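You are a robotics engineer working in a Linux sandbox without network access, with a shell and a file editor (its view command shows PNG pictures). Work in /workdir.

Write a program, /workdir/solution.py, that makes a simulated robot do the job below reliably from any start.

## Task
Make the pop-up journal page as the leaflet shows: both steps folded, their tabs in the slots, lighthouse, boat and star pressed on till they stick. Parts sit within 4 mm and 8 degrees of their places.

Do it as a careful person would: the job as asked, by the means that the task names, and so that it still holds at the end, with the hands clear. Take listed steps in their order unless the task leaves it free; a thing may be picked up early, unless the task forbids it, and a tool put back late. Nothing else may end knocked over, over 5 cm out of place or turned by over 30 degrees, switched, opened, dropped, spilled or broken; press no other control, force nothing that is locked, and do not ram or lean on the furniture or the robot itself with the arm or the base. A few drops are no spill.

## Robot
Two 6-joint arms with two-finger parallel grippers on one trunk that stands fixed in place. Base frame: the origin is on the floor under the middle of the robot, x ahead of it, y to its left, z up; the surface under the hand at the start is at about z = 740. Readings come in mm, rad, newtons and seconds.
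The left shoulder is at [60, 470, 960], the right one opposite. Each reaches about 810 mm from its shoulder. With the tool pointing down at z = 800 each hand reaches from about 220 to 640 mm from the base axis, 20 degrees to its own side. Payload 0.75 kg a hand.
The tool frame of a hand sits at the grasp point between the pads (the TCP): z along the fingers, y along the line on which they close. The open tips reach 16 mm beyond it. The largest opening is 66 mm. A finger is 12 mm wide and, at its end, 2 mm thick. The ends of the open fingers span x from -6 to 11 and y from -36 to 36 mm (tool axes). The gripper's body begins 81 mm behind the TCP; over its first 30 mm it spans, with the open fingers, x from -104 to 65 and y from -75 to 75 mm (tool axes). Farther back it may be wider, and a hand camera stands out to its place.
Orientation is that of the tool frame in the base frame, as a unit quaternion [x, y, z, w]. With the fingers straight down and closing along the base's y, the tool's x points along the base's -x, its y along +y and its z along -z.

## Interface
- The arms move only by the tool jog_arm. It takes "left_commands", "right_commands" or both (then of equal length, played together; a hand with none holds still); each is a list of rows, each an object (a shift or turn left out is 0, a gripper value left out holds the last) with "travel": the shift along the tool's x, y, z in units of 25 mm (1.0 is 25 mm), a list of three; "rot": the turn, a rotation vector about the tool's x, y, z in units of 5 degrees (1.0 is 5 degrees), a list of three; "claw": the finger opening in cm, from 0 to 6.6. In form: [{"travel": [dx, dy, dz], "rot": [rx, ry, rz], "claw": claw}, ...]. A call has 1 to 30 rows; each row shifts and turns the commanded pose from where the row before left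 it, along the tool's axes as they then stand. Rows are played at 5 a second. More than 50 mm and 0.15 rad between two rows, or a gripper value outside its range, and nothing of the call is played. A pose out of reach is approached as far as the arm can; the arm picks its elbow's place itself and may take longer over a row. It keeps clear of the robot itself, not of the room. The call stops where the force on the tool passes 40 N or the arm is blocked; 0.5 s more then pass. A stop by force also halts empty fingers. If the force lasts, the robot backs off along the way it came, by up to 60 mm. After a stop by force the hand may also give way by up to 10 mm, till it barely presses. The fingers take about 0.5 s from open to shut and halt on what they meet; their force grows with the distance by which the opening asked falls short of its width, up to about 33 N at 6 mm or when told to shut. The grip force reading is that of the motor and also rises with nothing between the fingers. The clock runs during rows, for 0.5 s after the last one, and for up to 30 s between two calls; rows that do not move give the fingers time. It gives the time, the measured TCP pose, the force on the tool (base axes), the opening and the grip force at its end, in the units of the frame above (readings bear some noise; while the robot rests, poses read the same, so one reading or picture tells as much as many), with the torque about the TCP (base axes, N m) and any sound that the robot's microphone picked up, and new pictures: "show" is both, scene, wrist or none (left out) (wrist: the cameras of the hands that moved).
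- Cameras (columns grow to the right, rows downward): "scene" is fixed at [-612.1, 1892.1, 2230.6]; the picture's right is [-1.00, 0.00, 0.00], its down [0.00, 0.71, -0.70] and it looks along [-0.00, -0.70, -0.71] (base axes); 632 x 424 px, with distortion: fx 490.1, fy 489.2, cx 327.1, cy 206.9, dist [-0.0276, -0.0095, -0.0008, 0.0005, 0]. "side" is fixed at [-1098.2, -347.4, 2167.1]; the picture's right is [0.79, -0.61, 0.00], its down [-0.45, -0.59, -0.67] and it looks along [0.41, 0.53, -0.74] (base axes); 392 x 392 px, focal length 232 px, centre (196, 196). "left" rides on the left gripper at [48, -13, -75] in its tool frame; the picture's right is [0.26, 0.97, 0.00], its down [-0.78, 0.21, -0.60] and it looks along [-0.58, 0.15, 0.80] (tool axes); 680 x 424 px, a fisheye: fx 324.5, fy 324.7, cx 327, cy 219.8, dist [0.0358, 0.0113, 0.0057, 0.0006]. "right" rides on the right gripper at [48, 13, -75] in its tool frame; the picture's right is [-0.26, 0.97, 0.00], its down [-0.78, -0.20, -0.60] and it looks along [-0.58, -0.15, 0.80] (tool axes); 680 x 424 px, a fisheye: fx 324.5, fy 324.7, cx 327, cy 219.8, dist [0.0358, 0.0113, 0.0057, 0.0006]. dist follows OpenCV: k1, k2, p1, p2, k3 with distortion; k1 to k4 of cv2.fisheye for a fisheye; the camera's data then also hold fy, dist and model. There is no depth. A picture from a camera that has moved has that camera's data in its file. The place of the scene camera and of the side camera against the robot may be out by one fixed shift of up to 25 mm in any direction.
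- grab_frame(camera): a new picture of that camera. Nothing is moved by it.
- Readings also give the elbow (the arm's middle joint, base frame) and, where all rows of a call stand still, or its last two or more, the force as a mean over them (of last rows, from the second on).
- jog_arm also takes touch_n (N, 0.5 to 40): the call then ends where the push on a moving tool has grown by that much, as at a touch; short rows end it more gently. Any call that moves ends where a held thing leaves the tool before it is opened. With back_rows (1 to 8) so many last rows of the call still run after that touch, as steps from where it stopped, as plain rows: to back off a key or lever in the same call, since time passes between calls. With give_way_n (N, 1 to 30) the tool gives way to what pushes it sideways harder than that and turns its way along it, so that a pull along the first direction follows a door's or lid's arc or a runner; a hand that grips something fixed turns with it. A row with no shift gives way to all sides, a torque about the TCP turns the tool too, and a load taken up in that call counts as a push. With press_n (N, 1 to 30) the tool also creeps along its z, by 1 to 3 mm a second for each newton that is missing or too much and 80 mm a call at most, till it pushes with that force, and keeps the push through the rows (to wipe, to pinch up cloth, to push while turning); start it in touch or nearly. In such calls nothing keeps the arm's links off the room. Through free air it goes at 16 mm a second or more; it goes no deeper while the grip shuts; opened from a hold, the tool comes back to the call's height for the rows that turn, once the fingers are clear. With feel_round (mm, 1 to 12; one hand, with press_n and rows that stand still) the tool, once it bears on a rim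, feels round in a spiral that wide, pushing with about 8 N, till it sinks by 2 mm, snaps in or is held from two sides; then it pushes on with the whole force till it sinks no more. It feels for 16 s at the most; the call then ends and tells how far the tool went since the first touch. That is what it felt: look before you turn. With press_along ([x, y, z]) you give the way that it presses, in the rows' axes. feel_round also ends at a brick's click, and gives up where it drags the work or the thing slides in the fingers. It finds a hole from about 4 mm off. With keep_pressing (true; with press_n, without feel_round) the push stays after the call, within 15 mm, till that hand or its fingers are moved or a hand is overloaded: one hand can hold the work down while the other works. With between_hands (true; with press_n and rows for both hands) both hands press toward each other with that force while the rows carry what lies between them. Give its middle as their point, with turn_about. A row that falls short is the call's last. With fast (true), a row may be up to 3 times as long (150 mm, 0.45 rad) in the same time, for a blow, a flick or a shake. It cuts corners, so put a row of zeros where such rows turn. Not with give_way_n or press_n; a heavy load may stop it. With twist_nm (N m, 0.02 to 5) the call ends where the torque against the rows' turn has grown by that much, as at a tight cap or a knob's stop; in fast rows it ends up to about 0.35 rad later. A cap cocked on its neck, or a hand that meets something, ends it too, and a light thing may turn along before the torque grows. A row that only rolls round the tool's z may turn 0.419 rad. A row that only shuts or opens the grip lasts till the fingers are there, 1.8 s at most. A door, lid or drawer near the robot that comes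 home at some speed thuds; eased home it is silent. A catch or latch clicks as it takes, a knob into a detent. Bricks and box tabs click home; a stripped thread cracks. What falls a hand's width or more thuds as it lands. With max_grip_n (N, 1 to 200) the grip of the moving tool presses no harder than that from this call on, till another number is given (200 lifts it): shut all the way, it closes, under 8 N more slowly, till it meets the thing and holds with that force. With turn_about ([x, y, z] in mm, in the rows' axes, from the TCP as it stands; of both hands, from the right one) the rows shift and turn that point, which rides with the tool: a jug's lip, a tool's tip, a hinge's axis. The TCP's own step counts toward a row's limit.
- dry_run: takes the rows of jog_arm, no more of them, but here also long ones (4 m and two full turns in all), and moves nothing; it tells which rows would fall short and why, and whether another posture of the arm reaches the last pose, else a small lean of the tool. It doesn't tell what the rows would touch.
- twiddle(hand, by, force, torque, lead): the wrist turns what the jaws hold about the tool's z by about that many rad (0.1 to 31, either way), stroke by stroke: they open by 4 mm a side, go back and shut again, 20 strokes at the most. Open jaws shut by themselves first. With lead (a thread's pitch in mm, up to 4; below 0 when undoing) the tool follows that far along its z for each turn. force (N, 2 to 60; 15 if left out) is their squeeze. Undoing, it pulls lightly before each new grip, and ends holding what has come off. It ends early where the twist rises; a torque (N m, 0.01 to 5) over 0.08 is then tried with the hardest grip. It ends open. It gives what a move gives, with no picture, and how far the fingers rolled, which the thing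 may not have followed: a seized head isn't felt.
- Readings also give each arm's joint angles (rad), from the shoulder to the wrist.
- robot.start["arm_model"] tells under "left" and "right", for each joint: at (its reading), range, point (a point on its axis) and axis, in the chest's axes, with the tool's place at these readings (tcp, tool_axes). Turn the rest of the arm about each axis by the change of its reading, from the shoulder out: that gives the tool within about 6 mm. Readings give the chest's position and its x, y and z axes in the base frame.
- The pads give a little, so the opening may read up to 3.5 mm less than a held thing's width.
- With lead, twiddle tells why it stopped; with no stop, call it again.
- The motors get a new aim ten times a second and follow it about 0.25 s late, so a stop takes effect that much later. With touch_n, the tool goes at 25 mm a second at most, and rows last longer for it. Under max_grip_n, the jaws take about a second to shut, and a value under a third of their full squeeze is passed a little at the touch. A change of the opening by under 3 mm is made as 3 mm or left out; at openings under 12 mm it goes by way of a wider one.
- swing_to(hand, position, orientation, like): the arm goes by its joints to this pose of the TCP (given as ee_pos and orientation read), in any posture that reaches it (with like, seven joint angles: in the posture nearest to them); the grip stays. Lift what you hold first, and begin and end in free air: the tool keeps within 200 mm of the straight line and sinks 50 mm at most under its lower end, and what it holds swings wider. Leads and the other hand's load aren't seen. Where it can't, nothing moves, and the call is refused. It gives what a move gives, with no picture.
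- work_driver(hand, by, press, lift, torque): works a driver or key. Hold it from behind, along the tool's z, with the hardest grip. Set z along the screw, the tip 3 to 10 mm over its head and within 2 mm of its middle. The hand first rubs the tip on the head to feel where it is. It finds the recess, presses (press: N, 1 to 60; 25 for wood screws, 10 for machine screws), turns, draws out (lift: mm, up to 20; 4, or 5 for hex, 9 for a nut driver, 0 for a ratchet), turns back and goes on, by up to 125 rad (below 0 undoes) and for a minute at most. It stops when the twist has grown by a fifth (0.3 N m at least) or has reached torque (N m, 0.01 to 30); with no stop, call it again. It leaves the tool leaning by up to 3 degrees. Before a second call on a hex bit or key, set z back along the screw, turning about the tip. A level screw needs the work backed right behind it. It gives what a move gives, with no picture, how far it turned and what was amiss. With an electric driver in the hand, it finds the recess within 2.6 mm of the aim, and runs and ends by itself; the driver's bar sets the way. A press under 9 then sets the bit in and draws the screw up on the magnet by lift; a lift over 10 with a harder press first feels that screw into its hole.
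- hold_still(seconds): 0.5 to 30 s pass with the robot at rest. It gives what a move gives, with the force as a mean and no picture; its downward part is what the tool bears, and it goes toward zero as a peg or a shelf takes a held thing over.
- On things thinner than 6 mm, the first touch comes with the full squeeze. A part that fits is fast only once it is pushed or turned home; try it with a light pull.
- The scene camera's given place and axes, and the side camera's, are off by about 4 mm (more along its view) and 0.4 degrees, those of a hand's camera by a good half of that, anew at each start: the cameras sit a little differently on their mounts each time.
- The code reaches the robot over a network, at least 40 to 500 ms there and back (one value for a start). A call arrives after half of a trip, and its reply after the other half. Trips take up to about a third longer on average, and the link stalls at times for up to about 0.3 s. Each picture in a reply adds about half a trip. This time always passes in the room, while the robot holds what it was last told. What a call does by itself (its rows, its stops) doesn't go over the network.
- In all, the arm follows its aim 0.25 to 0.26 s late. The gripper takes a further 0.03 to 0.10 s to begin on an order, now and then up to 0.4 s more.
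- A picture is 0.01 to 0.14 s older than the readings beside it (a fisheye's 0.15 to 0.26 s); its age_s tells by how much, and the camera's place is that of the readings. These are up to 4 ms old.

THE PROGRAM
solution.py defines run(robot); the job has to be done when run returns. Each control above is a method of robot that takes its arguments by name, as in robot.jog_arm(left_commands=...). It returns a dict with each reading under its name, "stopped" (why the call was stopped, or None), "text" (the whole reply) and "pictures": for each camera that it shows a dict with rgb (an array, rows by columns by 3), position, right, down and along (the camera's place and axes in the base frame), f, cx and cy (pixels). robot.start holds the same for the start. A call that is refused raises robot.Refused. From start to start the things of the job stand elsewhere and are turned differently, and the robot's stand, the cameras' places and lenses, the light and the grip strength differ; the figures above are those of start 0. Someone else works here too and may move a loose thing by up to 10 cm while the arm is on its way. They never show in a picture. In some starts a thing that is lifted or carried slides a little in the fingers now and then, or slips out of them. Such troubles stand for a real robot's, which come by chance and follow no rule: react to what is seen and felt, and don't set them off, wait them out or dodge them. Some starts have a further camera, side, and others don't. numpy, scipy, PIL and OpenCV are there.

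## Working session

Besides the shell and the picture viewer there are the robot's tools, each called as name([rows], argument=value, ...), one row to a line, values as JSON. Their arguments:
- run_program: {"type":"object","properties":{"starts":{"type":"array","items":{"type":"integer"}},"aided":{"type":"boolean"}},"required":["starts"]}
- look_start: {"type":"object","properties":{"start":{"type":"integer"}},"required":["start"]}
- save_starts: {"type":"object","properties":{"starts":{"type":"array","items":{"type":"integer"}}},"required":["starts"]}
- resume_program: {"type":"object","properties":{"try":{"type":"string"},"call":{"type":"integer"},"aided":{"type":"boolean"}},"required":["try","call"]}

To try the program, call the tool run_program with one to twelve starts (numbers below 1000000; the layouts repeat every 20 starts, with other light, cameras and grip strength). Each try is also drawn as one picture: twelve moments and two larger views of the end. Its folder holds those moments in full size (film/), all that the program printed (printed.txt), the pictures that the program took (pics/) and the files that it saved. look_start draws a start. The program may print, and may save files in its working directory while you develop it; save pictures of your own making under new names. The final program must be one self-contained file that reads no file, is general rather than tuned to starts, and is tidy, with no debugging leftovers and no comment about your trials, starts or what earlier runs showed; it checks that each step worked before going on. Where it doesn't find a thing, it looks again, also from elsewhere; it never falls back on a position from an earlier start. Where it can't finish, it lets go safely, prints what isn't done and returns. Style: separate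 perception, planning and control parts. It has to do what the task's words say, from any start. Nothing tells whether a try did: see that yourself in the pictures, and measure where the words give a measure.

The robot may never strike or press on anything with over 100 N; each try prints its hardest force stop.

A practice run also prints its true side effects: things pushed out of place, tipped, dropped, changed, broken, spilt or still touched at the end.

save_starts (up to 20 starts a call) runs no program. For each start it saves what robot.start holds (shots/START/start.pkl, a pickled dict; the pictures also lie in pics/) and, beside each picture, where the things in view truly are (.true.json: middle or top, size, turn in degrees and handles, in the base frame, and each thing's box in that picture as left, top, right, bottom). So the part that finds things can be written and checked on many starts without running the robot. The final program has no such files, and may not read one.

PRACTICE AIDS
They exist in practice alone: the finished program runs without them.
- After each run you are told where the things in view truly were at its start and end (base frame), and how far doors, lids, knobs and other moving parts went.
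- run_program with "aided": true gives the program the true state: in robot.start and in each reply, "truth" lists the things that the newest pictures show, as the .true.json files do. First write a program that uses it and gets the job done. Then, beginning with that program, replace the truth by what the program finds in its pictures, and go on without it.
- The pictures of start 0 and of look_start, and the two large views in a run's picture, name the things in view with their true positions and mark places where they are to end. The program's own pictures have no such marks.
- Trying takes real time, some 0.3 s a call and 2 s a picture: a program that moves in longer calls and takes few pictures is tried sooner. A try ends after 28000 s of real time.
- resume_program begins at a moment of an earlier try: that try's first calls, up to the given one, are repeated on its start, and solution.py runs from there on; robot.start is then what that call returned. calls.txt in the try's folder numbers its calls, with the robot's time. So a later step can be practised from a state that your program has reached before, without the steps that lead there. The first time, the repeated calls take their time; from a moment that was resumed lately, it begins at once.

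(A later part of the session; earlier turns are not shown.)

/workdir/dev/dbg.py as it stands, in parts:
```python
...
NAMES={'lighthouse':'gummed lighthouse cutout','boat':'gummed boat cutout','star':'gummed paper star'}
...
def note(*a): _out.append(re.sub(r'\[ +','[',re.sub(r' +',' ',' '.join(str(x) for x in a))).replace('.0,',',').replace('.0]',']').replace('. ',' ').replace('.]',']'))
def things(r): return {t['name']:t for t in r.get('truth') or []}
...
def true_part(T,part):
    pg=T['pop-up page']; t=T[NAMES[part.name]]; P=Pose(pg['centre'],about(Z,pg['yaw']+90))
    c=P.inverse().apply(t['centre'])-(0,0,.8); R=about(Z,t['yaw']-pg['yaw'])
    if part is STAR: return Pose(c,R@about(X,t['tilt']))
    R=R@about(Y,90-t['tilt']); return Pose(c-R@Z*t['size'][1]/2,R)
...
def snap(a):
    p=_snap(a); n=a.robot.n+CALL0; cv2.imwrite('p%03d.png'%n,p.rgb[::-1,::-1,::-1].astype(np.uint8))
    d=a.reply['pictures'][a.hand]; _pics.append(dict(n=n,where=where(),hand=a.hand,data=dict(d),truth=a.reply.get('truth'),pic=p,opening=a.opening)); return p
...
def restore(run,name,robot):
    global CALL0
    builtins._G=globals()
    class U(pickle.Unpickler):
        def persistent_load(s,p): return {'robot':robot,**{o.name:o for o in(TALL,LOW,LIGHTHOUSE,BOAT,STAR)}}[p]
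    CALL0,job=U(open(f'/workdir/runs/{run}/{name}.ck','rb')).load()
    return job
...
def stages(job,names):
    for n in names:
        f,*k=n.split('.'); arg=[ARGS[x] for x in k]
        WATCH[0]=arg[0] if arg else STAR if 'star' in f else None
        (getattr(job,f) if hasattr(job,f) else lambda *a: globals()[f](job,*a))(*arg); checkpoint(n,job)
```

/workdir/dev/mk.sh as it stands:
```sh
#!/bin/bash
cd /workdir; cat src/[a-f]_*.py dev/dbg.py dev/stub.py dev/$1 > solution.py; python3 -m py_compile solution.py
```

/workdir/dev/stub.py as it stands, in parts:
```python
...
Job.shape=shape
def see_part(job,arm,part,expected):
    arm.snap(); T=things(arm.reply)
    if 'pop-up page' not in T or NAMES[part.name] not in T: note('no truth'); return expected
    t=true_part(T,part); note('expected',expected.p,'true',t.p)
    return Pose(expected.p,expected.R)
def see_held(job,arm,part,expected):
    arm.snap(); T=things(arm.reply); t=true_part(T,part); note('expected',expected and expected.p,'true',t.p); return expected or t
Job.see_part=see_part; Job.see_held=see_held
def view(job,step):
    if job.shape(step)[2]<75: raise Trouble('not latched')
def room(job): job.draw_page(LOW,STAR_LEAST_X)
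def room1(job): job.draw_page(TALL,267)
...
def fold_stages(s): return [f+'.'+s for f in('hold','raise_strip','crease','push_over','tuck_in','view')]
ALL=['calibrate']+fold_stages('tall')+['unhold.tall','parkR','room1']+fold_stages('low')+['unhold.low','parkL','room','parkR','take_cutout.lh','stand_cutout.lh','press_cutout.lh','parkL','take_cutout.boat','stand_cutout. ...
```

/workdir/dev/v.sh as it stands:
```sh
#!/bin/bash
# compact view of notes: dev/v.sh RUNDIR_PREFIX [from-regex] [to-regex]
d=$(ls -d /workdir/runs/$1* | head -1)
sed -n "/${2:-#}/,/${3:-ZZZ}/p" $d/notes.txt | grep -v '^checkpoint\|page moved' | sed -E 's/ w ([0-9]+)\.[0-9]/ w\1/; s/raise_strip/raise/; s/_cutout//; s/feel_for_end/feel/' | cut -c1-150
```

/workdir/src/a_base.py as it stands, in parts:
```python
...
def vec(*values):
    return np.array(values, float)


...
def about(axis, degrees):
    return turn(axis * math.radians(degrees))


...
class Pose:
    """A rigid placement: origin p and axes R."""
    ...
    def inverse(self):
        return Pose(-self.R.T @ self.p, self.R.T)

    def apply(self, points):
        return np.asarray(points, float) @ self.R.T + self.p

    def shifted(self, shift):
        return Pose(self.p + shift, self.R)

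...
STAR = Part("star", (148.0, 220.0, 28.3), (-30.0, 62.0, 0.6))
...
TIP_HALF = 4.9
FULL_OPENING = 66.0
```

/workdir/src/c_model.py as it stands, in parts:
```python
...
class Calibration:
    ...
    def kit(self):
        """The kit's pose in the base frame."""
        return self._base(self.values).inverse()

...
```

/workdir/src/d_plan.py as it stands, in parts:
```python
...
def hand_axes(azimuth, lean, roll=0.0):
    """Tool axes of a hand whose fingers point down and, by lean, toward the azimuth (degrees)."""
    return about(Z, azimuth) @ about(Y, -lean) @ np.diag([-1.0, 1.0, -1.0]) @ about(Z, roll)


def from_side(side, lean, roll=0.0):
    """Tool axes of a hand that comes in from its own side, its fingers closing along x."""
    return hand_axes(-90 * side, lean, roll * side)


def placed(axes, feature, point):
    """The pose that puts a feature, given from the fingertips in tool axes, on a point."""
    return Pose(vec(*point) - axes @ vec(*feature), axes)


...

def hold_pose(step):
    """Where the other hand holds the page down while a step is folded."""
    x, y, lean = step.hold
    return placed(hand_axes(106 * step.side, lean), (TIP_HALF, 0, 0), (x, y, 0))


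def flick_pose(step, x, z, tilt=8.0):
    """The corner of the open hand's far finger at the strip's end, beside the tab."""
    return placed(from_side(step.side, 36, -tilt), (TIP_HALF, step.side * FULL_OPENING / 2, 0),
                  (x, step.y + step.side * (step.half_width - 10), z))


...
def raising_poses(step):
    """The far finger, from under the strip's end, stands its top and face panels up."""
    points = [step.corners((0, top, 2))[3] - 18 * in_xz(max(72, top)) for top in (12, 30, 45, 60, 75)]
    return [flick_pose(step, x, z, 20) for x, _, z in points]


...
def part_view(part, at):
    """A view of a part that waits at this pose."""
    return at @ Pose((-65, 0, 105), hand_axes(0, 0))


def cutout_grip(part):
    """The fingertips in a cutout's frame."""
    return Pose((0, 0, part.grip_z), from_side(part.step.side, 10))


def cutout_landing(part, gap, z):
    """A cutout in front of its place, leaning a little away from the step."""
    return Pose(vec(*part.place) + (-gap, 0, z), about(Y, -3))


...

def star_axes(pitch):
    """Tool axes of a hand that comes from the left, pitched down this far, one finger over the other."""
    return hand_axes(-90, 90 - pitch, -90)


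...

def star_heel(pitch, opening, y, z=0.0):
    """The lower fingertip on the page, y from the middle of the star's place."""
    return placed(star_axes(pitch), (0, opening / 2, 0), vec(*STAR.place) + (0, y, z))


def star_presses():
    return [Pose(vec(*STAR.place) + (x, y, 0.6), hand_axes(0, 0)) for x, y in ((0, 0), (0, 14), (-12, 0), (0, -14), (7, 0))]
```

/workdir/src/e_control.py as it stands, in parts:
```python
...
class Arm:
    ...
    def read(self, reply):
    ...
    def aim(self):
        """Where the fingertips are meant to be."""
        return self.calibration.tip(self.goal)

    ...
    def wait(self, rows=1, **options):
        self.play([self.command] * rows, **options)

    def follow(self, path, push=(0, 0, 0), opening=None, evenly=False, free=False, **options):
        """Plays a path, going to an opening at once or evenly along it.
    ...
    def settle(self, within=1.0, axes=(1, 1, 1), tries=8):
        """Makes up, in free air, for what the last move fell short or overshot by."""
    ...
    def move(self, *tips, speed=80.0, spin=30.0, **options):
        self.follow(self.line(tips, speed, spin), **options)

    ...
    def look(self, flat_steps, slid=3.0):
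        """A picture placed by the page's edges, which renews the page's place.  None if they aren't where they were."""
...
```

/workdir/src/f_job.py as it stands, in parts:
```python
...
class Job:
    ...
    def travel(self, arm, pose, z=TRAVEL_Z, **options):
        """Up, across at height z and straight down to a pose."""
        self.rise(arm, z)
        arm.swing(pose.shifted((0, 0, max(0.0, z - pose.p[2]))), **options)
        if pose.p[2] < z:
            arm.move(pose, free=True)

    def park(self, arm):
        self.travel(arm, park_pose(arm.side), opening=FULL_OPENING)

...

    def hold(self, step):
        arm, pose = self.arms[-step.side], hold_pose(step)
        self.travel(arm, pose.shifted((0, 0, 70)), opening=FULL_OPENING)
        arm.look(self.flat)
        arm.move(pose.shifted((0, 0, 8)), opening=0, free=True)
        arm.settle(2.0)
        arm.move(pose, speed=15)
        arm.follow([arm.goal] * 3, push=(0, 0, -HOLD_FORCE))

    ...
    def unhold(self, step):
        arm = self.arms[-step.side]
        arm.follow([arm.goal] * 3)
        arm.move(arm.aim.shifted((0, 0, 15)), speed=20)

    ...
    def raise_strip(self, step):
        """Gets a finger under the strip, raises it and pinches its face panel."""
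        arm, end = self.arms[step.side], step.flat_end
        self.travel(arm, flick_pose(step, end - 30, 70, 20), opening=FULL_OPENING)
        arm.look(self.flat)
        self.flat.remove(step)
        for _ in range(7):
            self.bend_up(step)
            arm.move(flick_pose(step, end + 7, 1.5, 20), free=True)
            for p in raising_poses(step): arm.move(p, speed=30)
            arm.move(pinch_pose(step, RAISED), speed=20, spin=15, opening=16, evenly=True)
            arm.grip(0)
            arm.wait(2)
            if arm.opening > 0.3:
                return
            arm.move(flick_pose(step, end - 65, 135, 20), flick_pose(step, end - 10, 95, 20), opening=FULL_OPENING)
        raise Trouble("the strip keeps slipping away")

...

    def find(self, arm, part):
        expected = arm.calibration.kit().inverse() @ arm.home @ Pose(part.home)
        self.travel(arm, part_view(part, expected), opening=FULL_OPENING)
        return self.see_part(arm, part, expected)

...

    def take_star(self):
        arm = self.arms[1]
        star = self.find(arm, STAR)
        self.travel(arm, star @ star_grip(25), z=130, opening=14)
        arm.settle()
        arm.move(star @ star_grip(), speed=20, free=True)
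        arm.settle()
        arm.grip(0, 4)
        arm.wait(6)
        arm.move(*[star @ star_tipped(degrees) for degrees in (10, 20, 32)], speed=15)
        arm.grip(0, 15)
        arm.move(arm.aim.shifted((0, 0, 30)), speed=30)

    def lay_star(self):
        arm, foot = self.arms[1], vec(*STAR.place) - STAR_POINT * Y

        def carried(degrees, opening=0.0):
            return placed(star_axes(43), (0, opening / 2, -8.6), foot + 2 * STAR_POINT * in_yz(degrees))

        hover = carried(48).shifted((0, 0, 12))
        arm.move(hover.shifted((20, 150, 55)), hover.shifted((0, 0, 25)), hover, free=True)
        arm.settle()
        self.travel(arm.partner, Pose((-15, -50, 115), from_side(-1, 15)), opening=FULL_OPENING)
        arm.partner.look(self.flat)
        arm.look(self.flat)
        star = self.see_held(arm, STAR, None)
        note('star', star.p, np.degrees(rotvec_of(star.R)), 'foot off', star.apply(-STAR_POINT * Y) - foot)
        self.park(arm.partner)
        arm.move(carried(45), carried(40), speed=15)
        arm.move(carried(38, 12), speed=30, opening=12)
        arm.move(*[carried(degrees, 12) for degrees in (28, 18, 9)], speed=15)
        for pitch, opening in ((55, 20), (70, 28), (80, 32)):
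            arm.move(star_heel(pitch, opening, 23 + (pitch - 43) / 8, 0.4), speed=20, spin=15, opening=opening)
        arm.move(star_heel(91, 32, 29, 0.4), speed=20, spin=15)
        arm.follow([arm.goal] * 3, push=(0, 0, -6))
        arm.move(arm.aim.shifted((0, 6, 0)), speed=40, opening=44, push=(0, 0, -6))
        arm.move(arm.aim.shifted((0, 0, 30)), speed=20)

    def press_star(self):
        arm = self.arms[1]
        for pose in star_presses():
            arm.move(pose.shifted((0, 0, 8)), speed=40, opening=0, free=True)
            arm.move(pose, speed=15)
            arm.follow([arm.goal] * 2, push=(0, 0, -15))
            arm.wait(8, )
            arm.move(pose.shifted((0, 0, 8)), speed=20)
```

```bash
cd /workdir && python3 - <<'E'
import re
p='src/d_plan.py'; s=open(p).read()
a=s.index('def hold_pose'); b=s.index('def flick_pose')
s=s[:a]+'''def hold_pose(step, x=None):
    """Where the other hand holds the page down while a step is worked on."""
    spot, y, lean = step.hold
    return placed(hand_axes(106 * step.side, lean), (TIP_HALF, 0, 0), (spot if x is None else x, y, 0))


'''+s[b:]
a=s.index('def cutout_landing'); b=s.index('def star_axes')
s=s[:a]+'''def cutout_landing(part, gap, z, lean=0.0):
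    """A cutout in front of its place, leaning toward the step."""
    return Pose(vec(*part.place) + (-gap, 0, z), about(Y, lean))


def round_cutout(part, cutout, z):
    """The hand astride a step and the cutout that leans on it."""
    step = part.step
    ledge = cutout.apply((0, 0, step.height))[0]
    shear = (ledge - part.place[0]) * min(1.0, z / step.height)
    return Pose((part.place[0] + shear + step.depth / 2, step.y, z), from_side(step.side, 35))


'''+s[b:]
a=s.index('def star_heel'); b=s.index('def star_presses')
s=s[:a]+'''def star_landing(shift):
    """The fingertips as they set the star's far point on the page and bend the rest down after it."""
    return [Pose(vec(*STAR.place) + shift + (0, y, z), star_axes(41)) for y, z in ((2, 41), (6, 33), (13, 20), (15.5, 11))]


def star_view():
    return Pose((-40, 15, 75), hand_axes(82, 20, 85))


def star_pin():
    """The right hand's fingertips on the star's far half."""
    return Pose(vec(*STAR.place) + (0, -16, 1.6), hand_axes(80, 27, 90))


'''+s[b:]
open(p,'w').write(s)

p='src/f_job.py'; s=open(p).read()
s=s.replace('''    def hold(self, step):
        arm, pose = self.arms[-step.side], hold_pose(step)''','''    def hold(self, step, x=None):
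        arm, pose = self.arms[-step.side], hold_pose(step, x)''')
s=s.replace("            for p in raising_poses(step): arm.move(p, speed=30)\n","            arm.move(*raising_poses(step), speed=30)\n")
a=s.index('    def find(self'); b=s.index('    def take_star')
s=s[:a]+'''    def find(self, arm, part, expected):
        self.travel(arm, part_view(part, expected), opening=FULL_OPENING)
        return self.see_part(arm, part, expected)

    def at_home(self, arm, part):
        return arm.calibration.kit().inverse() @ arm.home @ Pose(part.home)

    def take_cutout(self, part, cutout):
        arm, grip = self.arms[part.step.side], cutout @ cutout_grip(part)
        self.travel(arm, (cutout @ Pose((0, 0, 35))) @ cutout_grip(part), z=125, opening=30)
        arm.move(grip, speed=40, free=True)
        arm.settle()
        arm.grip(0, 20)
        arm.wait(5)
        return cutout.inverse() @ arm.tip

    def stand_cutout(self, part, grip):
        arm = self.arms[part.step.side]
        arm.move(cutout_landing(part, 8, 2.5) @ grip, speed=30, free=True)
        arm.settle()
        stand = cutout_landing(part, 5, 0, 3) @ grip
        arm.move(stand, speed=10, push=(0, 0, -1))
        arm.grip(7)
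        arm.move(stand.shifted((5, 0, 0)), speed=10)
        arm.grip(30)
        arm.move(stand.shifted((5, 0, 40)), speed=40)

    def place_cutout(self, part):
        arm = self.arms[part.step.side]
        grip = self.take_cutout(part, self.find(arm, part, self.at_home(arm, part)))
        arm.move(arm.aim.shifted((0, 0, 25)), speed=25)
        self.travel(arm, cutout_landing(part, 14, 60) @ grip, z=part.grip_z + 60)
        arm.look(self.flat)
        for attempt in range(2):
            self.stand_cutout(part, grip)
            self.cutout = self.find(arm, part, cutout_landing(part, 5, 0, 7))
            if attempt:
                return
            grip = self.take_cutout(part, self.cutout)
            arm.move(arm.aim.shifted((-6, 0, 5)), speed=15)

    def press_cutout(self, part):
        arm, step, cutout = self.arms[part.step.side], part.step, self.cutout
        wide = min(FULL_OPENING, step.depth + 22)
        self.travel(arm, round_cutout(part, cutout, part.grip_z + 35), z=125, opening=wide)
        self.hold(step, -25)
        arm.move(round_cutout(part, cutout, step.height + 8), speed=40, free=True)
        arm.settle()
        arm.move(round_cutout(part, cutout, step.height), round_cutout(part, cutout, step.height / 2), speed=15)
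        arm.grip(0, 18)
        arm.wait(6)
        arm.move(round_cutout(part, Pose(part.place), step.height / 2), speed=10)
        arm.wait(12)
        arm.grip(wide)
        arm.move(arm.aim.shifted((0, 0, 90)), speed=30)
        self.unhold(step)

'''+s[b:]
s=s.replace("star = self.find(arm, STAR)","star = self.find(arm, STAR, self.at_home(arm, STAR))")
a=s.index('    def lay_star'); b=s.index('    def press_star')
s=s[:a]+'''    def lay_star(self):
        arm, other, shift = self.arms[1], self.arms[-1], np.zeros(3)
        hover = star_landing(shift)[0]
        arm.move(hover.shifted((20, 145, 60)), hover.shifted((0, 0, 30)), free=True)
        self.travel(other, star_view(), opening=FULL_OPENING)
        for attempt in range(5):
            poses = star_landing(shift)
            arm.move(poses[0], speed=20, free=True)
            arm.settle()
            arm.move(*poses[1:], speed=15)
            miss = self.see_part(other, STAR, Pose(STAR.place)).p - STAR.place
            if attempt == 4:
                break
            arm.move(*poses[-2::-1], speed=15)
            shift -= (0.6 if attempt else 1.0) * miss * (1, 1, 0)
        pin = star_pin()
        other.move(pin.shifted((0, 0, 30)), pin.shifted((0, 0, 9)), opening=0, free=True)
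        other.move(pin, speed=15)
        other.follow([other.goal] * 3, push=(0, 0, -15))
        other.wait(10)
        arm.grip(10)
        arm.move(arm.aim.shifted((0, 20, 0)), speed=15)
        arm.move(arm.aim.shifted((0, 20, 30)), speed=30)
        other.follow([other.goal] * 3)
        other.move(pin.shifted((0, 0, 15)), speed=15)
        other.move(star_view())
        self.park(other)

'''+s[b:]
s=s.replace('''        arm = self.arms[1]
        for pose in star_presses():''','''        arm = self.arms[1]
        self.travel(arm, star_presses()[0].shifted((0, 0, 60)), z=120, opening=FULL_OPENING)
        arm.look(self.flat)
        for pose in star_presses():''')
open(p,'w').write(s)

s=open('dev/stub.py').read()
a=s.index('def see_part'); b=s.index('def view')
s=s[:a]+'''def see_part(job,arm,part,expected):
    near=np.linalg.norm(expected.p-part.place)<30
    arm.look(job.flat) if near else arm.snap()
    T=things(arm.reply)
    if 'pop-up page' not in T or NAMES[part.name] not in T: note('no truth'); return expected
    t=true_part(T,part); note('expected',expected.p,'true',t.p)
    if not near: return expected
    if part is STAR: return t.shifted((0,1.5,0))
    return t
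Job.see_part=see_part
'''+s[b:]
s=s.replace("'take_cutout.lh','stand_cutout.lh'","'place_cutout.lh'").replace("'take_cutout.boat','stand_cutout.boat'","'place_cutout.boat'")
open('dev/stub.py','w').write(s)
E
cat > dev/g4.py <<'E'
def body(robot):
    job=restore('044_start0','room',robot)
    stages(job,ALL[ALL.index('room')+1:])
E
dev/mk.sh g4.py
```

```text
(no output)
```

resume_program(try="044_start0", call=194, aided=true)

```text
start 0: the program ran to its end; ended at 871 s after 250 calls; force stops 0; side effects: none; picture: runs/050_start0/film.png
truly, at the start (base frame, mm): gummed lighthouse cutout middle [302.0, 250.0, 796.0], turned -90.0 degrees; gummed boat cutout middle [300.0, -190.0, 783.0], turned -90.0 degrees; gummed paper star middle [400.0, 250.0, 779.0], turned -90.0 degrees; pop-up page low step back middle [341.0, -22.0, 750.0], turned to 0.1 degrees (shut 90.0, open 0.0); pop-up page middle [252.0, 30.0, 750.0], turned -90.0 degrees; pop-up page low step top middle [386.0, -22.0, 750.0], turned to 0.0 degrees (shut 90.0, open 0.0); pop-up project board middle [330.0, 30.0, 759.0], turned -90.0 degrees; pop-up page tall step back middle [348.0, 88.0, 750.0], turned to 0.1 degrees (shut 90.0, open 0.0); pop-up page low step face middle [431.0, -22.0, 750.0], turned to 0.0 degrees (shut 90.0, open 0.0); pop-up page tall step top middle [393.0, 88.0, 750.0], turned to 0.0 degrees (shut 90.0, open 0.0); pop-up page tall step face middle [438.0, 88.0, 750.0], turned to 0.0 degrees (shut 90.0, open 0.0); cotton cloth middle [498.0, 569.0, 759.0], its own corners [[570.0, 681.0, 755.0], [473.0, 645.0, 741.0], [364.0, 637.0, 741.0], [544.0, 463.0, 741.0]], 31% lying open; pop-up leaflet middle [613.0, 28.0, 873.0], turned -90.0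 degrees
truly, at the end (base frame, mm): gummed lighthouse cutout middle [372.0, 97.0, 798.0], turned -93.0 degrees; gummed boat cutout middle [298.0, -37.0, 752.0], turned -76.0 degrees; gummed paper star middle [301.0, 92.0, 751.0], turned -98.0 degrees; cotton cloth middle [498.0, 569.0, 759.0], its own corners [[570.0, 681.0, 755.0], [473.0, 645.0, 741.0], [364.0, 637.0, 741.0], [544.0, 463.0, 741.0]], 31% lying open; pop-up page low step face middle [436.0, -24.0, 820.0], turned to 43.2 degrees (shut 90.0, open 0.0); pop-up page tall step top middle [393.0, 88.0, 802.0], turned to 91.9 degrees (shut 90.0, open 0.0); pop-up page tall step face middle [373.0, 89.0, 776.0], turned to 88.8 degrees (shut 90.0, open 0.0); pop-up page tall step back middle [411.0, 87.0, 776.0], turned to 88.2 degrees (shut 90.0, open 0.0); pop-up page low step top middle [445.0, -25.0, 779.0], turned to 79.6 degrees (shut 90.0, open 0.0); pop-up page low step back middle [424.0, -24.0, 752.0], turned to 5.0 degrees (shut 90.0, open 0.0); pop-up page middle [337.0, 33.0, 750.0], turned -93.0 degrees; pop-up project board middle [331.0, 31.0, 759.0], turned -90.0 degrees; pop-up leaflet middle [613.0, 28.0, 873.0], turned -90.0 degrees
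truly, parts that move: pop-up page low step back turns from 90 (shut) to 0 (open) degrees: 0.1 at the start, 0.1 to 87.6 on the way, 5 at the end; pop-up page low step top turns from 90 (shut) to 0 (open) degrees: 0 at the start, 0 to 149.4 on the way, 79.6 at the end; pop-up page tall step back turns from 90 (shut) to 0 (open) degrees: 0.1 at the start, 0.1 to 88.4 on the way, 88.2 at the end; pop-up page low step face turns from 90 (shut) to 0 (open) degrees: 0 at the start, 0 to 91.8 on the way, 43.2 at the end; pop-up page tall step top turns from 90 (shut) to 0 (open) degrees: 0 at the start, 0 to 95.5 on the way, 91.9 at the end; pop-up page tall step face turns from 90 (shut) to 0 (open) degrees: 0 at the start, 0 to 89.1 on the way, 88.8 at the end
```

```bash
cd /workdir && dev/v.sh 050 '#' 'take_star' | sed -E 's/ m \[[^]]*\]//; s/^#//; s/:[0-9]+ / /' | awk '!/ find /' | cut -c1-125
```

```text
195 r [39 -38 165] w66 pg298,30,-3
196 r [31 -331 253] w66 pg298,30,-3
expected [10.4 216.7 -1.8] true [-9.7 220.8 -1.6]
200 take l [-55 218 127] w65 pg298,30,-3 [-9.7 220.8 -1.6] yaw 3.0 tilt 85 [84 95 85]
201 take l [10 216 125] w29 pg298,30,-3 [-9.7 220.8 -1.6] yaw 3.0 tilt 85 [84 95 85]
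202 take l [11 217 104] w29 pg298,30,-3 [-9.7 220.8 -1.6] yaw 3.0 tilt 85 [84 95 85]
203 take l [9 218 68] w29 pg298,30,-3 [-9.7 220.8 -1.6] yaw 3.0 tilt 85 [84 95 85]
204 take l [9 218 69] w29 pg298,30,-3 [-9.7 220.8 -1.6] yaw 3.0 tilt 85 [84 95 85]
205 take l [10 215 71] w29 pg298,30,-3 [-9.7 220.8 -1.6] yaw 3.0 tilt 85 [84 95 85]
206 take l [10 217 70] w29 pg298,30,-3 [-9.7 220.8 -1.6] yaw 3.0 tilt 85 [84 95 85]
207 take l [11 217 70] w1 pg298,30,-3 [-8.4 220.9 -1.8] yaw 3.0 tilt 89 [84 95 85]
208 take l [11 217 70] w1 pg298,30,-3 [-8.4 220.9 -1.8] yaw 3.0 tilt 89 [84 95 85]
209 place l [10 216 94] w0 pg298,30,-3 [-8.5 219.9 22.2] yaw 3.0 tilt 90 [84 95 85]
210 place l [10 216 131] w0 pg298,30,-3 [-8.5 219.9 60.2] yaw 3.0 tilt 90 [84 95 85]
211 place l [16 57 133] w0 pg298,30,-3 [11.6 61.7 61.2] yaw 5.0 tilt 91 [84 95 85]
212 place l [17 57 133] w0 pg298,30,-3 [12.6 61.8 61.2] yaw 5.0 tilt 91 [84 95 85]
213 stand l [25 58 74] w0 pg298,30,-3 [25.9 59.4 2.2] yaw 0.0 tilt 90 [84 95 85]
214 stand l [22 60 72] w0 pg298,30,-3 [22.9 60.3 0.2] yaw 0.0 tilt 90 [84 95 85]
215 stand l [23 56 77] w0 pg298,30,-3 [24 57.3 4.2] yaw 0.0 tilt 90 [84 95 85]
216 stand l [22 60 74] w0 pg298,30,-3 [21.8 61.2 2.2] yaw 0.0 tilt 90 [84 95 85]
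217 stand l [24 59 75] w0 pg298,30,-3 [23.9 59.3 3.2] yaw 1.0 tilt 90 [84 95 85]
218 stand l [30 57 72] w0 pg298,30,-3 [27.6 57.7 0.3] yaw 0.0 tilt 87 [84 95 85]
219 stand l [31 58 72] w6 pg298,30,-3 [28.5 58.8 0.3] yaw -3.0 tilt 87 [84 95 85]
220 stand l [37 56 72] w6 pg298,30,-3 [28.5 58.1 0.7] yaw -2.0 tilt 82 [84 95 85]
221 stand l [38 57 72] w30 pg307,31,-7 [28.4 58.8 0.6] yaw -2.0 tilt 83 [84 95 85]
222 stand l [37 57 111] w30 pg307,31,-7 [34.5 60 39.3] yaw 0.0 tilt 87 [84 95 85]
expected [25.4 58 0 ] true [-51.9 80.5 41.3]
227 take l [-38 53 126] w66 pg307,31,-7 [-50.6 82.3 56.3] yaw 67.0 tilt 87 [84 95 85]
228 take l [-49 89 149] w30 pg307,31,-7 [-46 101.6 76.2] yaw 40.0 tilt 91 [84 95 85]
229 take l [-50 88 112] w30 pg307,31,-7 [-46.9 100.5 39.2] yaw 40.0 tilt 91 [84 95 85]
230 take l [-51 86 113] w30 pg307,31,-7 [-48.3 97.8 39.2] yaw 40.0 tilt 90 [84 95 85]
231 take l [-50 86 113] w30 pg307,31,-7 [-46.4 99.1 40.2] yaw 40.0 tilt 90 [84 95 85]
232 take l [-50 86 113] w0 pg307,31,-7 [-55.4 84.1 40.3] yaw 65.0 tilt 86 [84 95 85]
233 take l [-49 86 113] w0 pg307,31,-7 [-55.3 83.1 41.3] yaw 65.0 tilt 86 [84 95 85]
234 place l [-55 85 119] w0 pg307,31,-7 [-61.4 83.4 46.3] yaw 65.0 tilt 86 [84 95 85]
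235 stand l [24 57 76] w0 pg307,31,-7 [23.7 61.3 3.2] yaw 0.0 tilt 90 [84 95 85]
236 stand l [24 58 75] w0 pg307,31,-7 [23.6 62.3 2.2] yaw -1.0 tilt 90 [84 95 85]
237 stand l [29 58 75] w0 pg307,31,-7 [23.4 61.8 2.3] yaw -1.0 tilt 86 [84 95 85]
238 stand l [29 58 75] w7 pg307,31,-7 [26.4 62.1 2.3] yaw -1.0 tilt 86 [84 95 85]
239 stand l [35 58 71] w7 pg307,31,-7 [26.6 66.6 0.7] yaw -1.0 tilt 82 [84 95 85]
240 stand l [35 58 71] w29 pg307,31,-7 [27.1 65.8 -0.1] yaw 0.0 tilt 80 [84 95 85]
241 stand l [35 58 111] w29 pg307,31,-7 [27.1 65.8 -0.1] yaw 0.0 tilt 80 [84 95 85]
expected [25.4 58 0 ] true [27.1 65.8 -0.1]
246 press l [-27 58 126] w65 pg307,31,-7 [27.1 65.8 -0.1] yaw 0.0 tilt 80 [84 95 85]
247 press l [55 60 123] w59 pg307,31,-7 [27.1 65.8 -0.1] yaw 0.0 tilt 80 [84 95 85]
248 press l [55 61 105] w59 pg307,31,-7 [27.1 65.8 -0.1] yaw 0.0 tilt 80 [84 95 85]
249 hold r [-27 -55 166] w66 pg307,31,-7 [27.1 65.8 -0.1] yaw 0.0 tilt 80 [84 95 85]
250 hold r [-26 -57 74] w66 pg307,31,-7 [27.1 65.8 -0.1] yaw 0.0 tilt 80 [84 95 85]
251 hold r [-26 -58 73] w66 pg307,31,-7 [27.1 65.8 -0.1] yaw 0.0 tilt 80 [84 95 85]
252 hold r [-31 -56 10] w40 pg312,31,-8 [24.3 66.4 0.2] yaw 0.0 tilt 78 [84 95 85]
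253 hold r [-25 -56 11] w25 pg312,31,-8 [24.3 66.4 0.2] yaw 0.0 tilt 78 [84 95 85]
254 hold r [-22 -54 5] w0 pg312,31,-8 [24.3 66.4 0.2] yaw 0.0 tilt 78 [84 95 85]
255 hold r [-22 -54 3] w0 pg312,31,-8 [24.3 66.4 0.2] yaw 0.0 tilt 78 [84 95 85]
256 press l [57 59 60] w59 pg312,31,-8 [24.3 66.4 0.2] yaw 0.0 tilt 78 [84 95 85]
257 press l [55 56 61] w59 pg312,31,-8 [24.3 66.4 0.2] yaw 0.0 tilt 78 [84 95 85]
258 press l [53 59 59] w59 pg312,31,-8 [24.3 66.4 0.2] yaw 0.0 tilt 78 [84 95 85]
259 press l [57 57 62] w59 pg312,31,-8 [24.3 66.4 0.2] yaw 0.0 tilt 78 [84 95 85]
260 press l [56 58 60] w59 pg312,31,-8 [24.3 66.4 0.2] yaw 0.0 tilt 78 [84 95 85]
261 press l [51 58 24] w59 pg312,31,-8 [24.3 66.4 0.2] yaw 0.0 tilt 78 [84 95 85]
262 press l [55 61 24] w40 pg311,32,-7 [32.1 66.4 0.2] yaw 0.0 tilt 90 [88 92 89]
263 press l [55 61 24] w40 pg311,32,-7 [32.1 66.4 0.2] yaw 0.0 tilt 90 [88 92 89]
264 press l [54 61 24] w40 pg311,33,-7 [31.3 65.3 0.2] yaw 0.0 tilt 90 [88 92 89]
265 press l [54 61 24] w40 pg310,33,-7 [32.1 66.4 0.2] yaw 0.0 tilt 90 [88 92 89]
266 press l [47 57 25] w59 pg310,33,-7 [32.1 66.4 0.2] yaw 0.0 tilt 90 [88 92 89]
267 press l [48 56 115] w59 pg311,33,-7 [31.2 66.3 0.2] yaw 0.0 tilt 90 [88 92 89]
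268 unhold r [-23 -53 4] w0 pg311,33,-7 [30.3 66.3 0.2] yaw 0.0 tilt 89 [88 92 89]
269 unhold r [-26 -57 17] w0 pg310,33,-7 [31.3 66.4 0.2] yaw 0.0 tilt 89 [88 92 89]
270 l [48 56 165] w59 pg310,33,-7
271 l [29 330 252] w65 pg310,33,-7
expected [20.4 -220.1 0.8] true [18.1 -221.4 -1.8]
276 take r [-42 -230 124] w66 pg310,33,-7 [18.1 -221.4 -1.8] yaw 7.0 tilt 90 [86 94 88]
277 take r [20 -219 125] w30 pg310,33,-7 [18.1 -221.4 -1.8] yaw 7.0 tilt 90 [86 94 88]
278 take r [20 -220 93] w30 pg310,33,-7 [18.1 -221.4 -1.8] yaw 7.0 tilt 90 [86 94 88]
279 take r [22 -220 57] w30 pg310,33,-7 [18.1 -221.4 -1.8] yaw 7.0 tilt 90 [86 94 88]
280 take r [19 -219 58] w30 pg310,33,-7 [18.1 -221.4 -1.8] yaw 7.0 tilt 90 [86 94 88]
281 take r [20 -220 58] w30 pg310,33,-7 [18.1 -221.4 -1.8] yaw 7.0 tilt 90 [86 94 88]
282 take r [22 -222 58] w0 pg310,33,-7 [18.4 -222.4 -1.8] yaw 7.0 tilt 92 [86 94 88]
283 take r [22 -222 58] w0 pg310,33,-7 [17.8 -222.5 -1.8] yaw 7.0 tilt 91 [86 94 88]
284 place r [22 -221 82] w0 pg310,33,-7 [17.3 -222.6 22.2] yaw 7.0 tilt 90 [86 94 88]
285 place r [22 -222 117] w0 pg310,33,-7 [16.3 -222.7 56.2] yaw 7.0 tilt 90 [86 94 88]
286 place r [1 -53 115] w0 pg310,33,-7 [-2.4 -54.7 55.2] yaw -1.0 tilt 90 [86 94 88]
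287 place r [1 -53 115] w0 pg310,33,-7 [-2.5 -53.7 55.2] yaw -1.0 tilt 90 [86 94 88]
288 stand r [9 -56 61] w0 pg310,33,-7 [9.7 -54.2 0.2] yaw -1.0 tilt 90 [86 94 88]
289 stand r [9 -55 60] w0 pg310,33,-7 [9.7 -54.2 0.2] yaw 0.0 tilt 90 [86 94 88]
290 stand r [9 -54 61] w0 pg310,33,-7 [9.4 -52.2 0.2] yaw -1.0 tilt 90 [86 94 88]
291 stand r [14 -52 60] w0 pg310,33,-7 [10.9 -50.8 0.3] yaw 0.0 tilt 86 [86 94 88]
292 stand r [15 -54 56] w7 pg310,33,-7 [11.2 -51.5 0.5] yaw 0.0 tilt 83 [86 94 88]
293 stand r [19 -53 57] w7 pg310,33,-7 [10.9 -51.3 -0.2] yaw 0.0 tilt 79 [86 94 88]
294 stand r [19 -52 57] w29 pg310,33,-7 [10.7 -51.1 0.1] yaw 0.0 tilt 77 [86 94 88]
295 stand r [21 -55 96] w29 pg310,33,-7 [10.7 -51.1 0.1] yaw 0.0 tilt 77 [86 94 88]
expected [11.4 -52 0 ] true [10.7 -51.1 0.1]
300 take r [-42 -52 125] w65 pg310,33,-7 [10.7 -51.1 0.1] yaw 0.0 tilt 77 [86 94 88]
301 take r [33 -51 124] w29 pg310,33,-7 [10.7 -51.1 0.1] yaw 0.0 tilt 77 [86 94 88]
302 take r [33 -51 89] w29 pg310,33,-7 [10.7 -51.1 0.1] yaw 0.0 tilt 77 [86 94 88]
303 take r [24 -50 56] w29 pg310,33,-7 [10.7 -51.1 0.1] yaw 0.0 tilt 77 [86 94 88]
304 take r [23 -51 55] w29 pg310,33,-7 [10.7 -51.1 0.1] yaw 0.0 tilt 77 [86 94 88]
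305 take r [23 -53 56] w29 pg310,33,-7 [10.7 -51.1 0.1] yaw 0.0 tilt 77 [86 94 88]
306 take r [25 -50 56] w29 pg310,33,-7 [10.7 -51.1 0.1] yaw 0.0 tilt 77 [86 94 88]
307 take r [24 -51 55] w29 pg310,33,-7 [10.7 -51.1 0.1] yaw 0.0 tilt 77 [86 94 88]
308 take r [24 -50 56] w1 pg311,33,-7 [9.7 -51.3 0.1] yaw 0.0 tilt 77 [86 94 88]
309 take r [24 -50 56] w1 pg311,33,-7 [9.7 -51.3 0.1] yaw 0.0 tilt 77 [86 94 88]
310 place r [17 -51 61] w1 pg311,33,-7 [2.8 -52 6.1] yaw -1.0 tilt 77 [86 94 88]
311 stand r [6 -50 60] w1 pg311,33,-7 [4.2 -50.9 3.2] yaw 0.0 tilt 90 [86 94 88]
312 stand r [9 -52 60] w1 pg311,33,-7 [7.6 -53.5 3.2] yaw 0.0 tilt 90 [86 94 88]
313 stand r [8 -51 60] w1 pg311,33,-7 [6.3 -51.6 3.2] yaw 0.0 tilt 90 [86 94 88]
314 stand r [14 -53 57] w1 pg311,33,-7 [9.9 -54 0.2] yaw 0.0 tilt 87 [86 94 88]
315 stand r [13 -53 57] w6 pg311,33,-7 [10.9 -54.1 0.2] yaw 9.0 tilt 87 [86 94 88]
316 stand r [18 -52 57] w6 pg311,33,-7 [13.7 -53.5 0.3] yaw 2.0 tilt 85 [86 94 88]
317 stand r [18 -51 57] w30 pg311,33,-7 [0.8 -55.8 7.2] yaw 5.0 tilt 62 [86 94 88]
318 stand r [20 -52 96] w30 pg311,32,-7 [31.8 -53.1 38.2] yaw 26.0 tilt 92 [86 94 88]
expected [11.4 -52 0 ] true [-53.3 -83.1 56.2]
323 press r [-42 -54 126] w66 pg311,32,-7 [-51.9 -86 71.2] yaw 270.0 tilt 90 [86 94 88]
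324 press r [-27 -51 125] w66 pg311,32,-7 [2.7 -55.1 63.2] yaw 19.0 tilt 90 [86 94 88]
325 press r [-26 -52 92] w66 pg311,32,-7 [8.2 -55.9 31.3] yaw 20.0 tilt 94 [86 94 88]
326 hold l [-26 82 162] w65 pg311,32,-7 [7.7 -57.1 30.2] yaw 20.0 tilt 93 [86 94 88]
327 hold l [-27 81 72] w65 pg311,32,-7 [7.7 -57.1 29.2] yaw 20.0 tilt 93 [86 94 88]
328 hold l [-27 81 72] w65 pg311,32,-7 [7.7 -57.1 29.2] yaw 20.0 tilt 93
329 hold l [-25 81 11] w25 pg311,32,-7 [5.8 -58.6 29.2] yaw 19.0 tilt 91
330 hold l [-25 82 3] w0 pg311,32,-7 [7.9 -58.1 28.2] yaw 20.0 tilt 93
331 hold l [-24 81 3] w0 pg311,32,-7 [5.8 -58.6 28.2] yaw 19.0 tilt 91
332 press r [-25 -53 45] w66 pg311,32,-7 [0.5 -59.3 1.2] yaw 19.0 tilt 180
333 press r [-30 -52 45] w66 pg311,32,-7 [0.5 -59.3 1.2] yaw 19.0 tilt 180
334 press r [-29 -53 45] w66 pg311,32,-7 [0.5 -59.3 1.2] yaw 19.0 tilt 180
335 press r [-28 -53 45] w66 pg311,32,-7 [0.5 -59.3 1.2] yaw 19.0 tilt 180
336 press r [-27 -52 46] w66 pg312,32,-7 [-0.5 -59.4 1.2] yaw 19.0 tilt 180
337 press r [-2 -46 27] w64 pg312,32,-6 [-0.4 -60.3 1.2] yaw 18.0 tilt 180
338 press r [9 -51 21] w0 pg312,32,-6 [-0.4 -60.3 1.2] yaw 18.0 tilt 180
339 press r [9 -51 21] w0 pg312,32,-6 [-0.4 -60.3 1.2] yaw 18.0 tilt 180
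340 press r [28 -47 20] w0 pg313,32,-6 [-0.4 -60.3 1.2] yaw 18.0 tilt 180
341 press r [29 -47 20] w0 pg314,32,-6 [-0.4 -60.3 1.2] yaw 18.0 tilt 180
342 press r [31 -44 22] w65 pg321,32,-2 [-3.1 -60.3 1.2] yaw 17.0 tilt 180
343 press r [43 -49 110] w65 pg321,32,-2 [-3.1 -60.3 1.2] yaw 17.0 tilt 180
344 unhold l [-22 82 4] w0 pg321,32,-2 [-3.1 -60.3 1.2] yaw 17.0 tilt 180
345 unhold l [-26 85 16] w0 pg321,32,-2 [-3.1 -60.3 1.2] yaw 17.0 tilt 180
346 r [41 -51 165] w65 pg321,32,-2
347 r [35 -330 252] w65 pg321,32,-2
expected [60.3 221.2 29.4] true [73.3 221.7 28.2]
352 take_star l [54 268 130] w13 pg321,32,-2 [73.3 221.7 28.2] yaw 2.0 tilt 0
353 take_star l [55 268 26] w13 pg321,32,-2 [73.3 221.7 28.2] yaw 2.0 tilt 0
354 take_star l [56 267 26] w13 pg321,32,-2 [73.3 221.7 28.2] yaw 2.0 tilt 0
355 take_star l [58 242 27] w13 pg321,32,-2 [73.3 221.7 28.2] yaw 2.0 tilt 0
356 take_star l [63 241 32] w0 pg321,32,-2 [73.4 219.7 32.2] yaw 0.0 tilt 0
357 take_star l [63 241 32] w0 pg321,32,-2 [73.4 219.7 32.2] yaw 0.0 tilt 0
358 take_star l [56 236 47] w0 pg321,32,-2 [66.4 218.5 38.2] yaw -1.0 tilt 32
359 take_star l [55 236 47] w0 pg321,32,-2 [65.4 218.4 38.2] yaw -1.0 tilt 32
360 take_star l [57 235 77] w0 pg321,32,-2 [67.4 219.5 66.2] yaw -1.0 tilt 41
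361 lay_star l [-31 62 71] w0 pg321,32,-2 [-36.9 54.7 59.2] yaw -7.0 tilt 48
362 lay_star r [-45 16 165] w65 pg321,32,-2 [-36.9 53.7 59.2] yaw -7.0 tilt 48
363 lay_star r [-44 16 74] w65 pg321,32,-2 [-35.9 53.8 59.2] yaw -7.0 tilt 48
364 lay_star l [-32 62 40] w0 pg321,32,-2 [-37.9 54.7 27.2] yaw -7.0 tilt 49
365 lay_star l [-30 65 39] w0 pg321,32,-2 [-36 57.8 27.2] yaw -6.0 tilt 49
366 lay_star l [-30 63 41] w0 pg321,32,-2 [-36 56.8 28.2] yaw -7.0 tilt 49
367 lay_star l [-29 79 12] w0 pg323,30,-2 [-35.4 67.8 10.2] yaw -6.0 tilt 15
368 lay_star r [-43 15 72] w65 pg323,30,-2 [-35.4 67.8 11.2] yaw -6.0 tilt 15
369 lay_star r [-43 15 72] w65 pg323,30,-2 [-35.4 67.8 11.2] yaw -6.0 tilt 16
expected [-30 62 0.6] true [-35.4 67.8 11.2]
370 lay_star l [-30 65 42] w0 pg322,33,-2 [-36.1 58.8 21.2] yaw -9.0 tilt 81
371 lay_star l [-24 59 42] w0 pg328,26,-2 [-37.1 58.7 21.2] yaw -10.0 tilt 82
372 lay_star l [-24 59 42] w0 pg327,24,-2 [-36.1 59.8 21.2] yaw -10.0 tilt 79
373 lay_star l [-26 57 41] w0 pg325,23,-2 [-36.1 59.8 21.2] yaw -10.0 tilt 79
374 lay_star l [-24 70 12] w0 pg327,24,-3 [-37.4 63.1 10.2] yaw -5.0 tilt 16
375 lay_star r [-43 14 71] w65 pg328,24,-2 [-37.2 63.7 10.2] yaw -6.0 tilt 16
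expected [-30 62 0.6] true [-37.2 63.7 10.2]
376 lay_star l [-25 56 41] w0 pg327,27,-2 [-36.9 54.7 21.2] yaw -10.0 tilt 83
377 lay_star l [-21 54 41] w0 pg331,24,-3 [-37.9 54.1 20.2] yaw -7.0 tilt 78
378 lay_star l [-21 55 42] w0 pg331,24,-2 [-38 55.7 21.2] yaw -10.0 tilt 77
379 lay_star l [-22 69 10] w0 pg330,23,-2 [-37.2 62.7 9.2] yaw -6.0 tilt 10
380 lay_star r [-43 14 70] w65 pg330,23,-2 [-37.2 62.7 9.2] yaw -6.0 tilt 10
expected [-30 62 0.6] true [-37.2 62.7 9.2]
381 lay_star l [-19 55 39] w0 pg334,26,-2 [-37.9 54.7 20.2] yaw -8.0 tilt 83
382 lay_star l [-16 53 41] w0 pg334,26,-2 [-35.8 49.8 28.2] yaw -6.0 tilt 49
383 lay_star l [-18 68 12] w0 pg334,26,-2 [-37.1 59.7 10.2] yaw -6.0 tilt 14
384 lay_star r [-43 14 70] w65 pg334,26,-2 [-37.1 59.7 10.2] yaw -6.0 tilt 14
expected [-30 62 0.6] true [-37.1 59.7 10.2]
385 lay_star l [-16 54 40] w0 pg336,29,-2 [-37.8 49.7 21.2] yaw -13.0 tilt 84
386 lay_star l [-12 54 40] w0 pg340,25,-3 [-38.8 52 21.2] yaw -7.0 tilt 74
387 lay_star l [-11 54 42] w0 pg341,25,-2 [-36.8 51.7 20.2] yaw -7.0 tilt 73
388 lay_star l [-13 55 40] w0 pg339,26,-2 [-37.9 52.7 21.2] yaw -8.0 tilt 72
389 lay_star l [-11 54 41] w0 pg341,25,-2 [-37.9 52.7 21.2] yaw -9.0 tilt 77
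390 lay_star l [-14 68 12] w0 pg339,29,-3 [-38.9 55 10.2] yaw -5.0 tilt 13
391 lay_star r [-43 14 69] w65 pg339,29,-3 [-38.9 55 10.2] yaw -5.0 tilt 13
expected [-30 62 0.6] true [-38.9 55 10.2]
392 lay_star r [-28 41 7] w11 pg339,30,-3 [-38.9 54 10.2] yaw -5.0 tilt 12
393 lay_star r [-26 46 6] w0 pg339,30,-3 [-38.9 54 10.2] yaw -5.0 tilt 12
394 lay_star r [-27 43 1] w0 pg339,30,-3 [-38.9 54 10.2] yaw -5.0 tilt 18
395 lay_star r [-27 43 1] w0 pg339,30,-3 [-38.9 54 10.2] yaw -5.0 tilt 17
396 lay_star l [-14 68 11] w10 pg339,30,-3 [-38.9 55 7.2] yaw -5.0 tilt 15
397 lay_star l [-13 87 13] w10 pg339,30,-3 [-39 56 4.2] yaw -5.0 tilt 11
398 lay_star l [-12 106 42] w10 pg339,30,-3 [-39 56 4.2] yaw -5.0 tilt 11
399 lay_star r [-25 46 3] w0 pg339,30,-3 [-39 57 1.2] yaw -5.0 tilt 0
400 lay_star r [-26 45 19] w0 pg339,30,-3 [-39 57 1.2] yaw -5.0 tilt 0
401 lay_star r [-38 15 78] w0 pg339,30,-3 [-39 57 1.2] yaw -5.0 tilt 0
402 lay_star r [-39 15 169] w0 pg339,30,-3 [-39 57 1.2] yaw -5.0 tilt 0
403 lay_star r [36 -330 252] w66 pg339,30,-3 [-39 57 1.2] yaw -5.0 tilt 0
404 press_star l [-9 106 122] w10 pg339,30,-3 [-39 57 1.2] yaw -5.0 tilt 0
405 press_star l [-31 59 122] w65 pg339,30,-3 [-39 57 1.2] yaw -5.0 tilt 0
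406 press_star l [-33 61 62] w65 pg339,30,-3 [-39 57 1.2] yaw -5.0 tilt 0
407 press_star l [-33 61 62] w65 pg339,30,-3 [-39 57 1.2] yaw -5.0 tilt 0
408 press_star l [-29 62 9] w22 pg339,30,-3 [-39 57 1.2] yaw -5.0 tilt 0
409 press_star l [-29 62 1] w0 pg339,30,-3 [-39 57 1.2] yaw -5.0 tilt 0
410 press_star l [-29 62 1] w0 pg339,30,-3 [-39 57 0.2] yaw -5.0 tilt 0
411 press_star l [-29 62 1] w0 pg339,30,-3 [-39 57 0.2] yaw -5.0 tilt 0
412 press_star l [-28 63 8] w0 pg338,31,-3 [-39 57 0.2] yaw -5.0 tilt 0
413 press_star l [-29 76 8] w0 pg338,31,-3 [-39 57 0.2] yaw -5.0 tilt 0
414 press_star l [-30 77 2] w0 pg338,31,-3 [-39 57 0.2] yaw -5.0 tilt 0
415 press_star l [-30 78 1] w0 pg338,31,-3 [-39 57 0.2] yaw -5.0 tilt 0
416 press_star l [-30 78 1] w0 pg338,31,-3 [-39 57 0.2] yaw -5.0 tilt 0
417 press_star l [-30 78 9] w0 pg338,32,-3 [-39 57 0.2] yaw -5.0 tilt 0
418 press_star l [-42 63 9] w0 pg338,32,-3 [-39 57 0.2] yaw -5.0 tilt 0
419 press_star l [-43 63 1] w0 pg338,32,-3 [-39 57 0.2] yaw -5.0 tilt 0
420 press_star l [-43 63 1] w0 pg338,32,-3 [-39 57 0.2] yaw -5.0 tilt 0
421 press_star l [-43 63 1] w0 pg338,32,-3 [-39 57 0.2] yaw -5.0 tilt 0
422 press_star l [-42 63 10] w0 pg338,32,-3 [-39 57 0.2] yaw -5.0 tilt 0
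423 press_star l [-29 49 11] w0 pg338,32,-3 [-39 57 0.2] yaw -5.0 tilt 0
424 press_star l [-29 49 1] w0 pg338,32,-3 [-39 57 0.2] yaw -5.0 tilt 0
425 press_star l [-29 49 1] w0 pg338,32,-3 [-39 57 0.2] yaw -5.0 tilt 0
426 press_star l [-29 49 1] w0 pg338,32,-3 [-39 57 0.2] yaw -5.0 tilt 0
427 press_star l [-29 49 9] w0 pg338,32,-3 [-39 57 0.2] yaw -5.0 tilt 0
428 press_star l [-23 62 8] w0 pg338,32,-3 [-39 57 0.2] yaw -5.0 tilt 0
429 press_star l [-23 63 1] w0 pg338,32,-3 [-39 57 0.2] yaw -5.0 tilt 0
430 press_star l [-23 63 1] w0 pg338,32,-3 [-39 57 0.2] yaw -5.0 tilt 0
431 press_star l [-23 63 1] w0 pg338,32,-3 [-39 57 0.2] yaw -5.0 tilt 0
432 press_star l [-21 63 10] w0 pg337,33,-3 [-39 57 0.2] yaw -5.0 tilt 0
433 l [-22 63 164] w0 pg337,33,-3
434 l [32 328 253] w66 pg337,33,-3
435 l [7 17 164] w66 pg337,33,-3
436 l [6 20 130] w66 pg337,33,-3
437 l [6 20 130] w66 pg337,33,-3
438 l [11 14 165] w66 pg337,33,-3
439 l [36 332 254] w66 pg337,33,-3
440 r [8 -18 165] w66 pg337,33,-3
441 r [8 -18 128] w66 pg337,33,-3
442 r [8 -19 128] w66 pg337,33,-3
443 r [10 -23 165] w66 pg337,33,-3
444 r [36 -332 252] w66 pg337,33,-3
```

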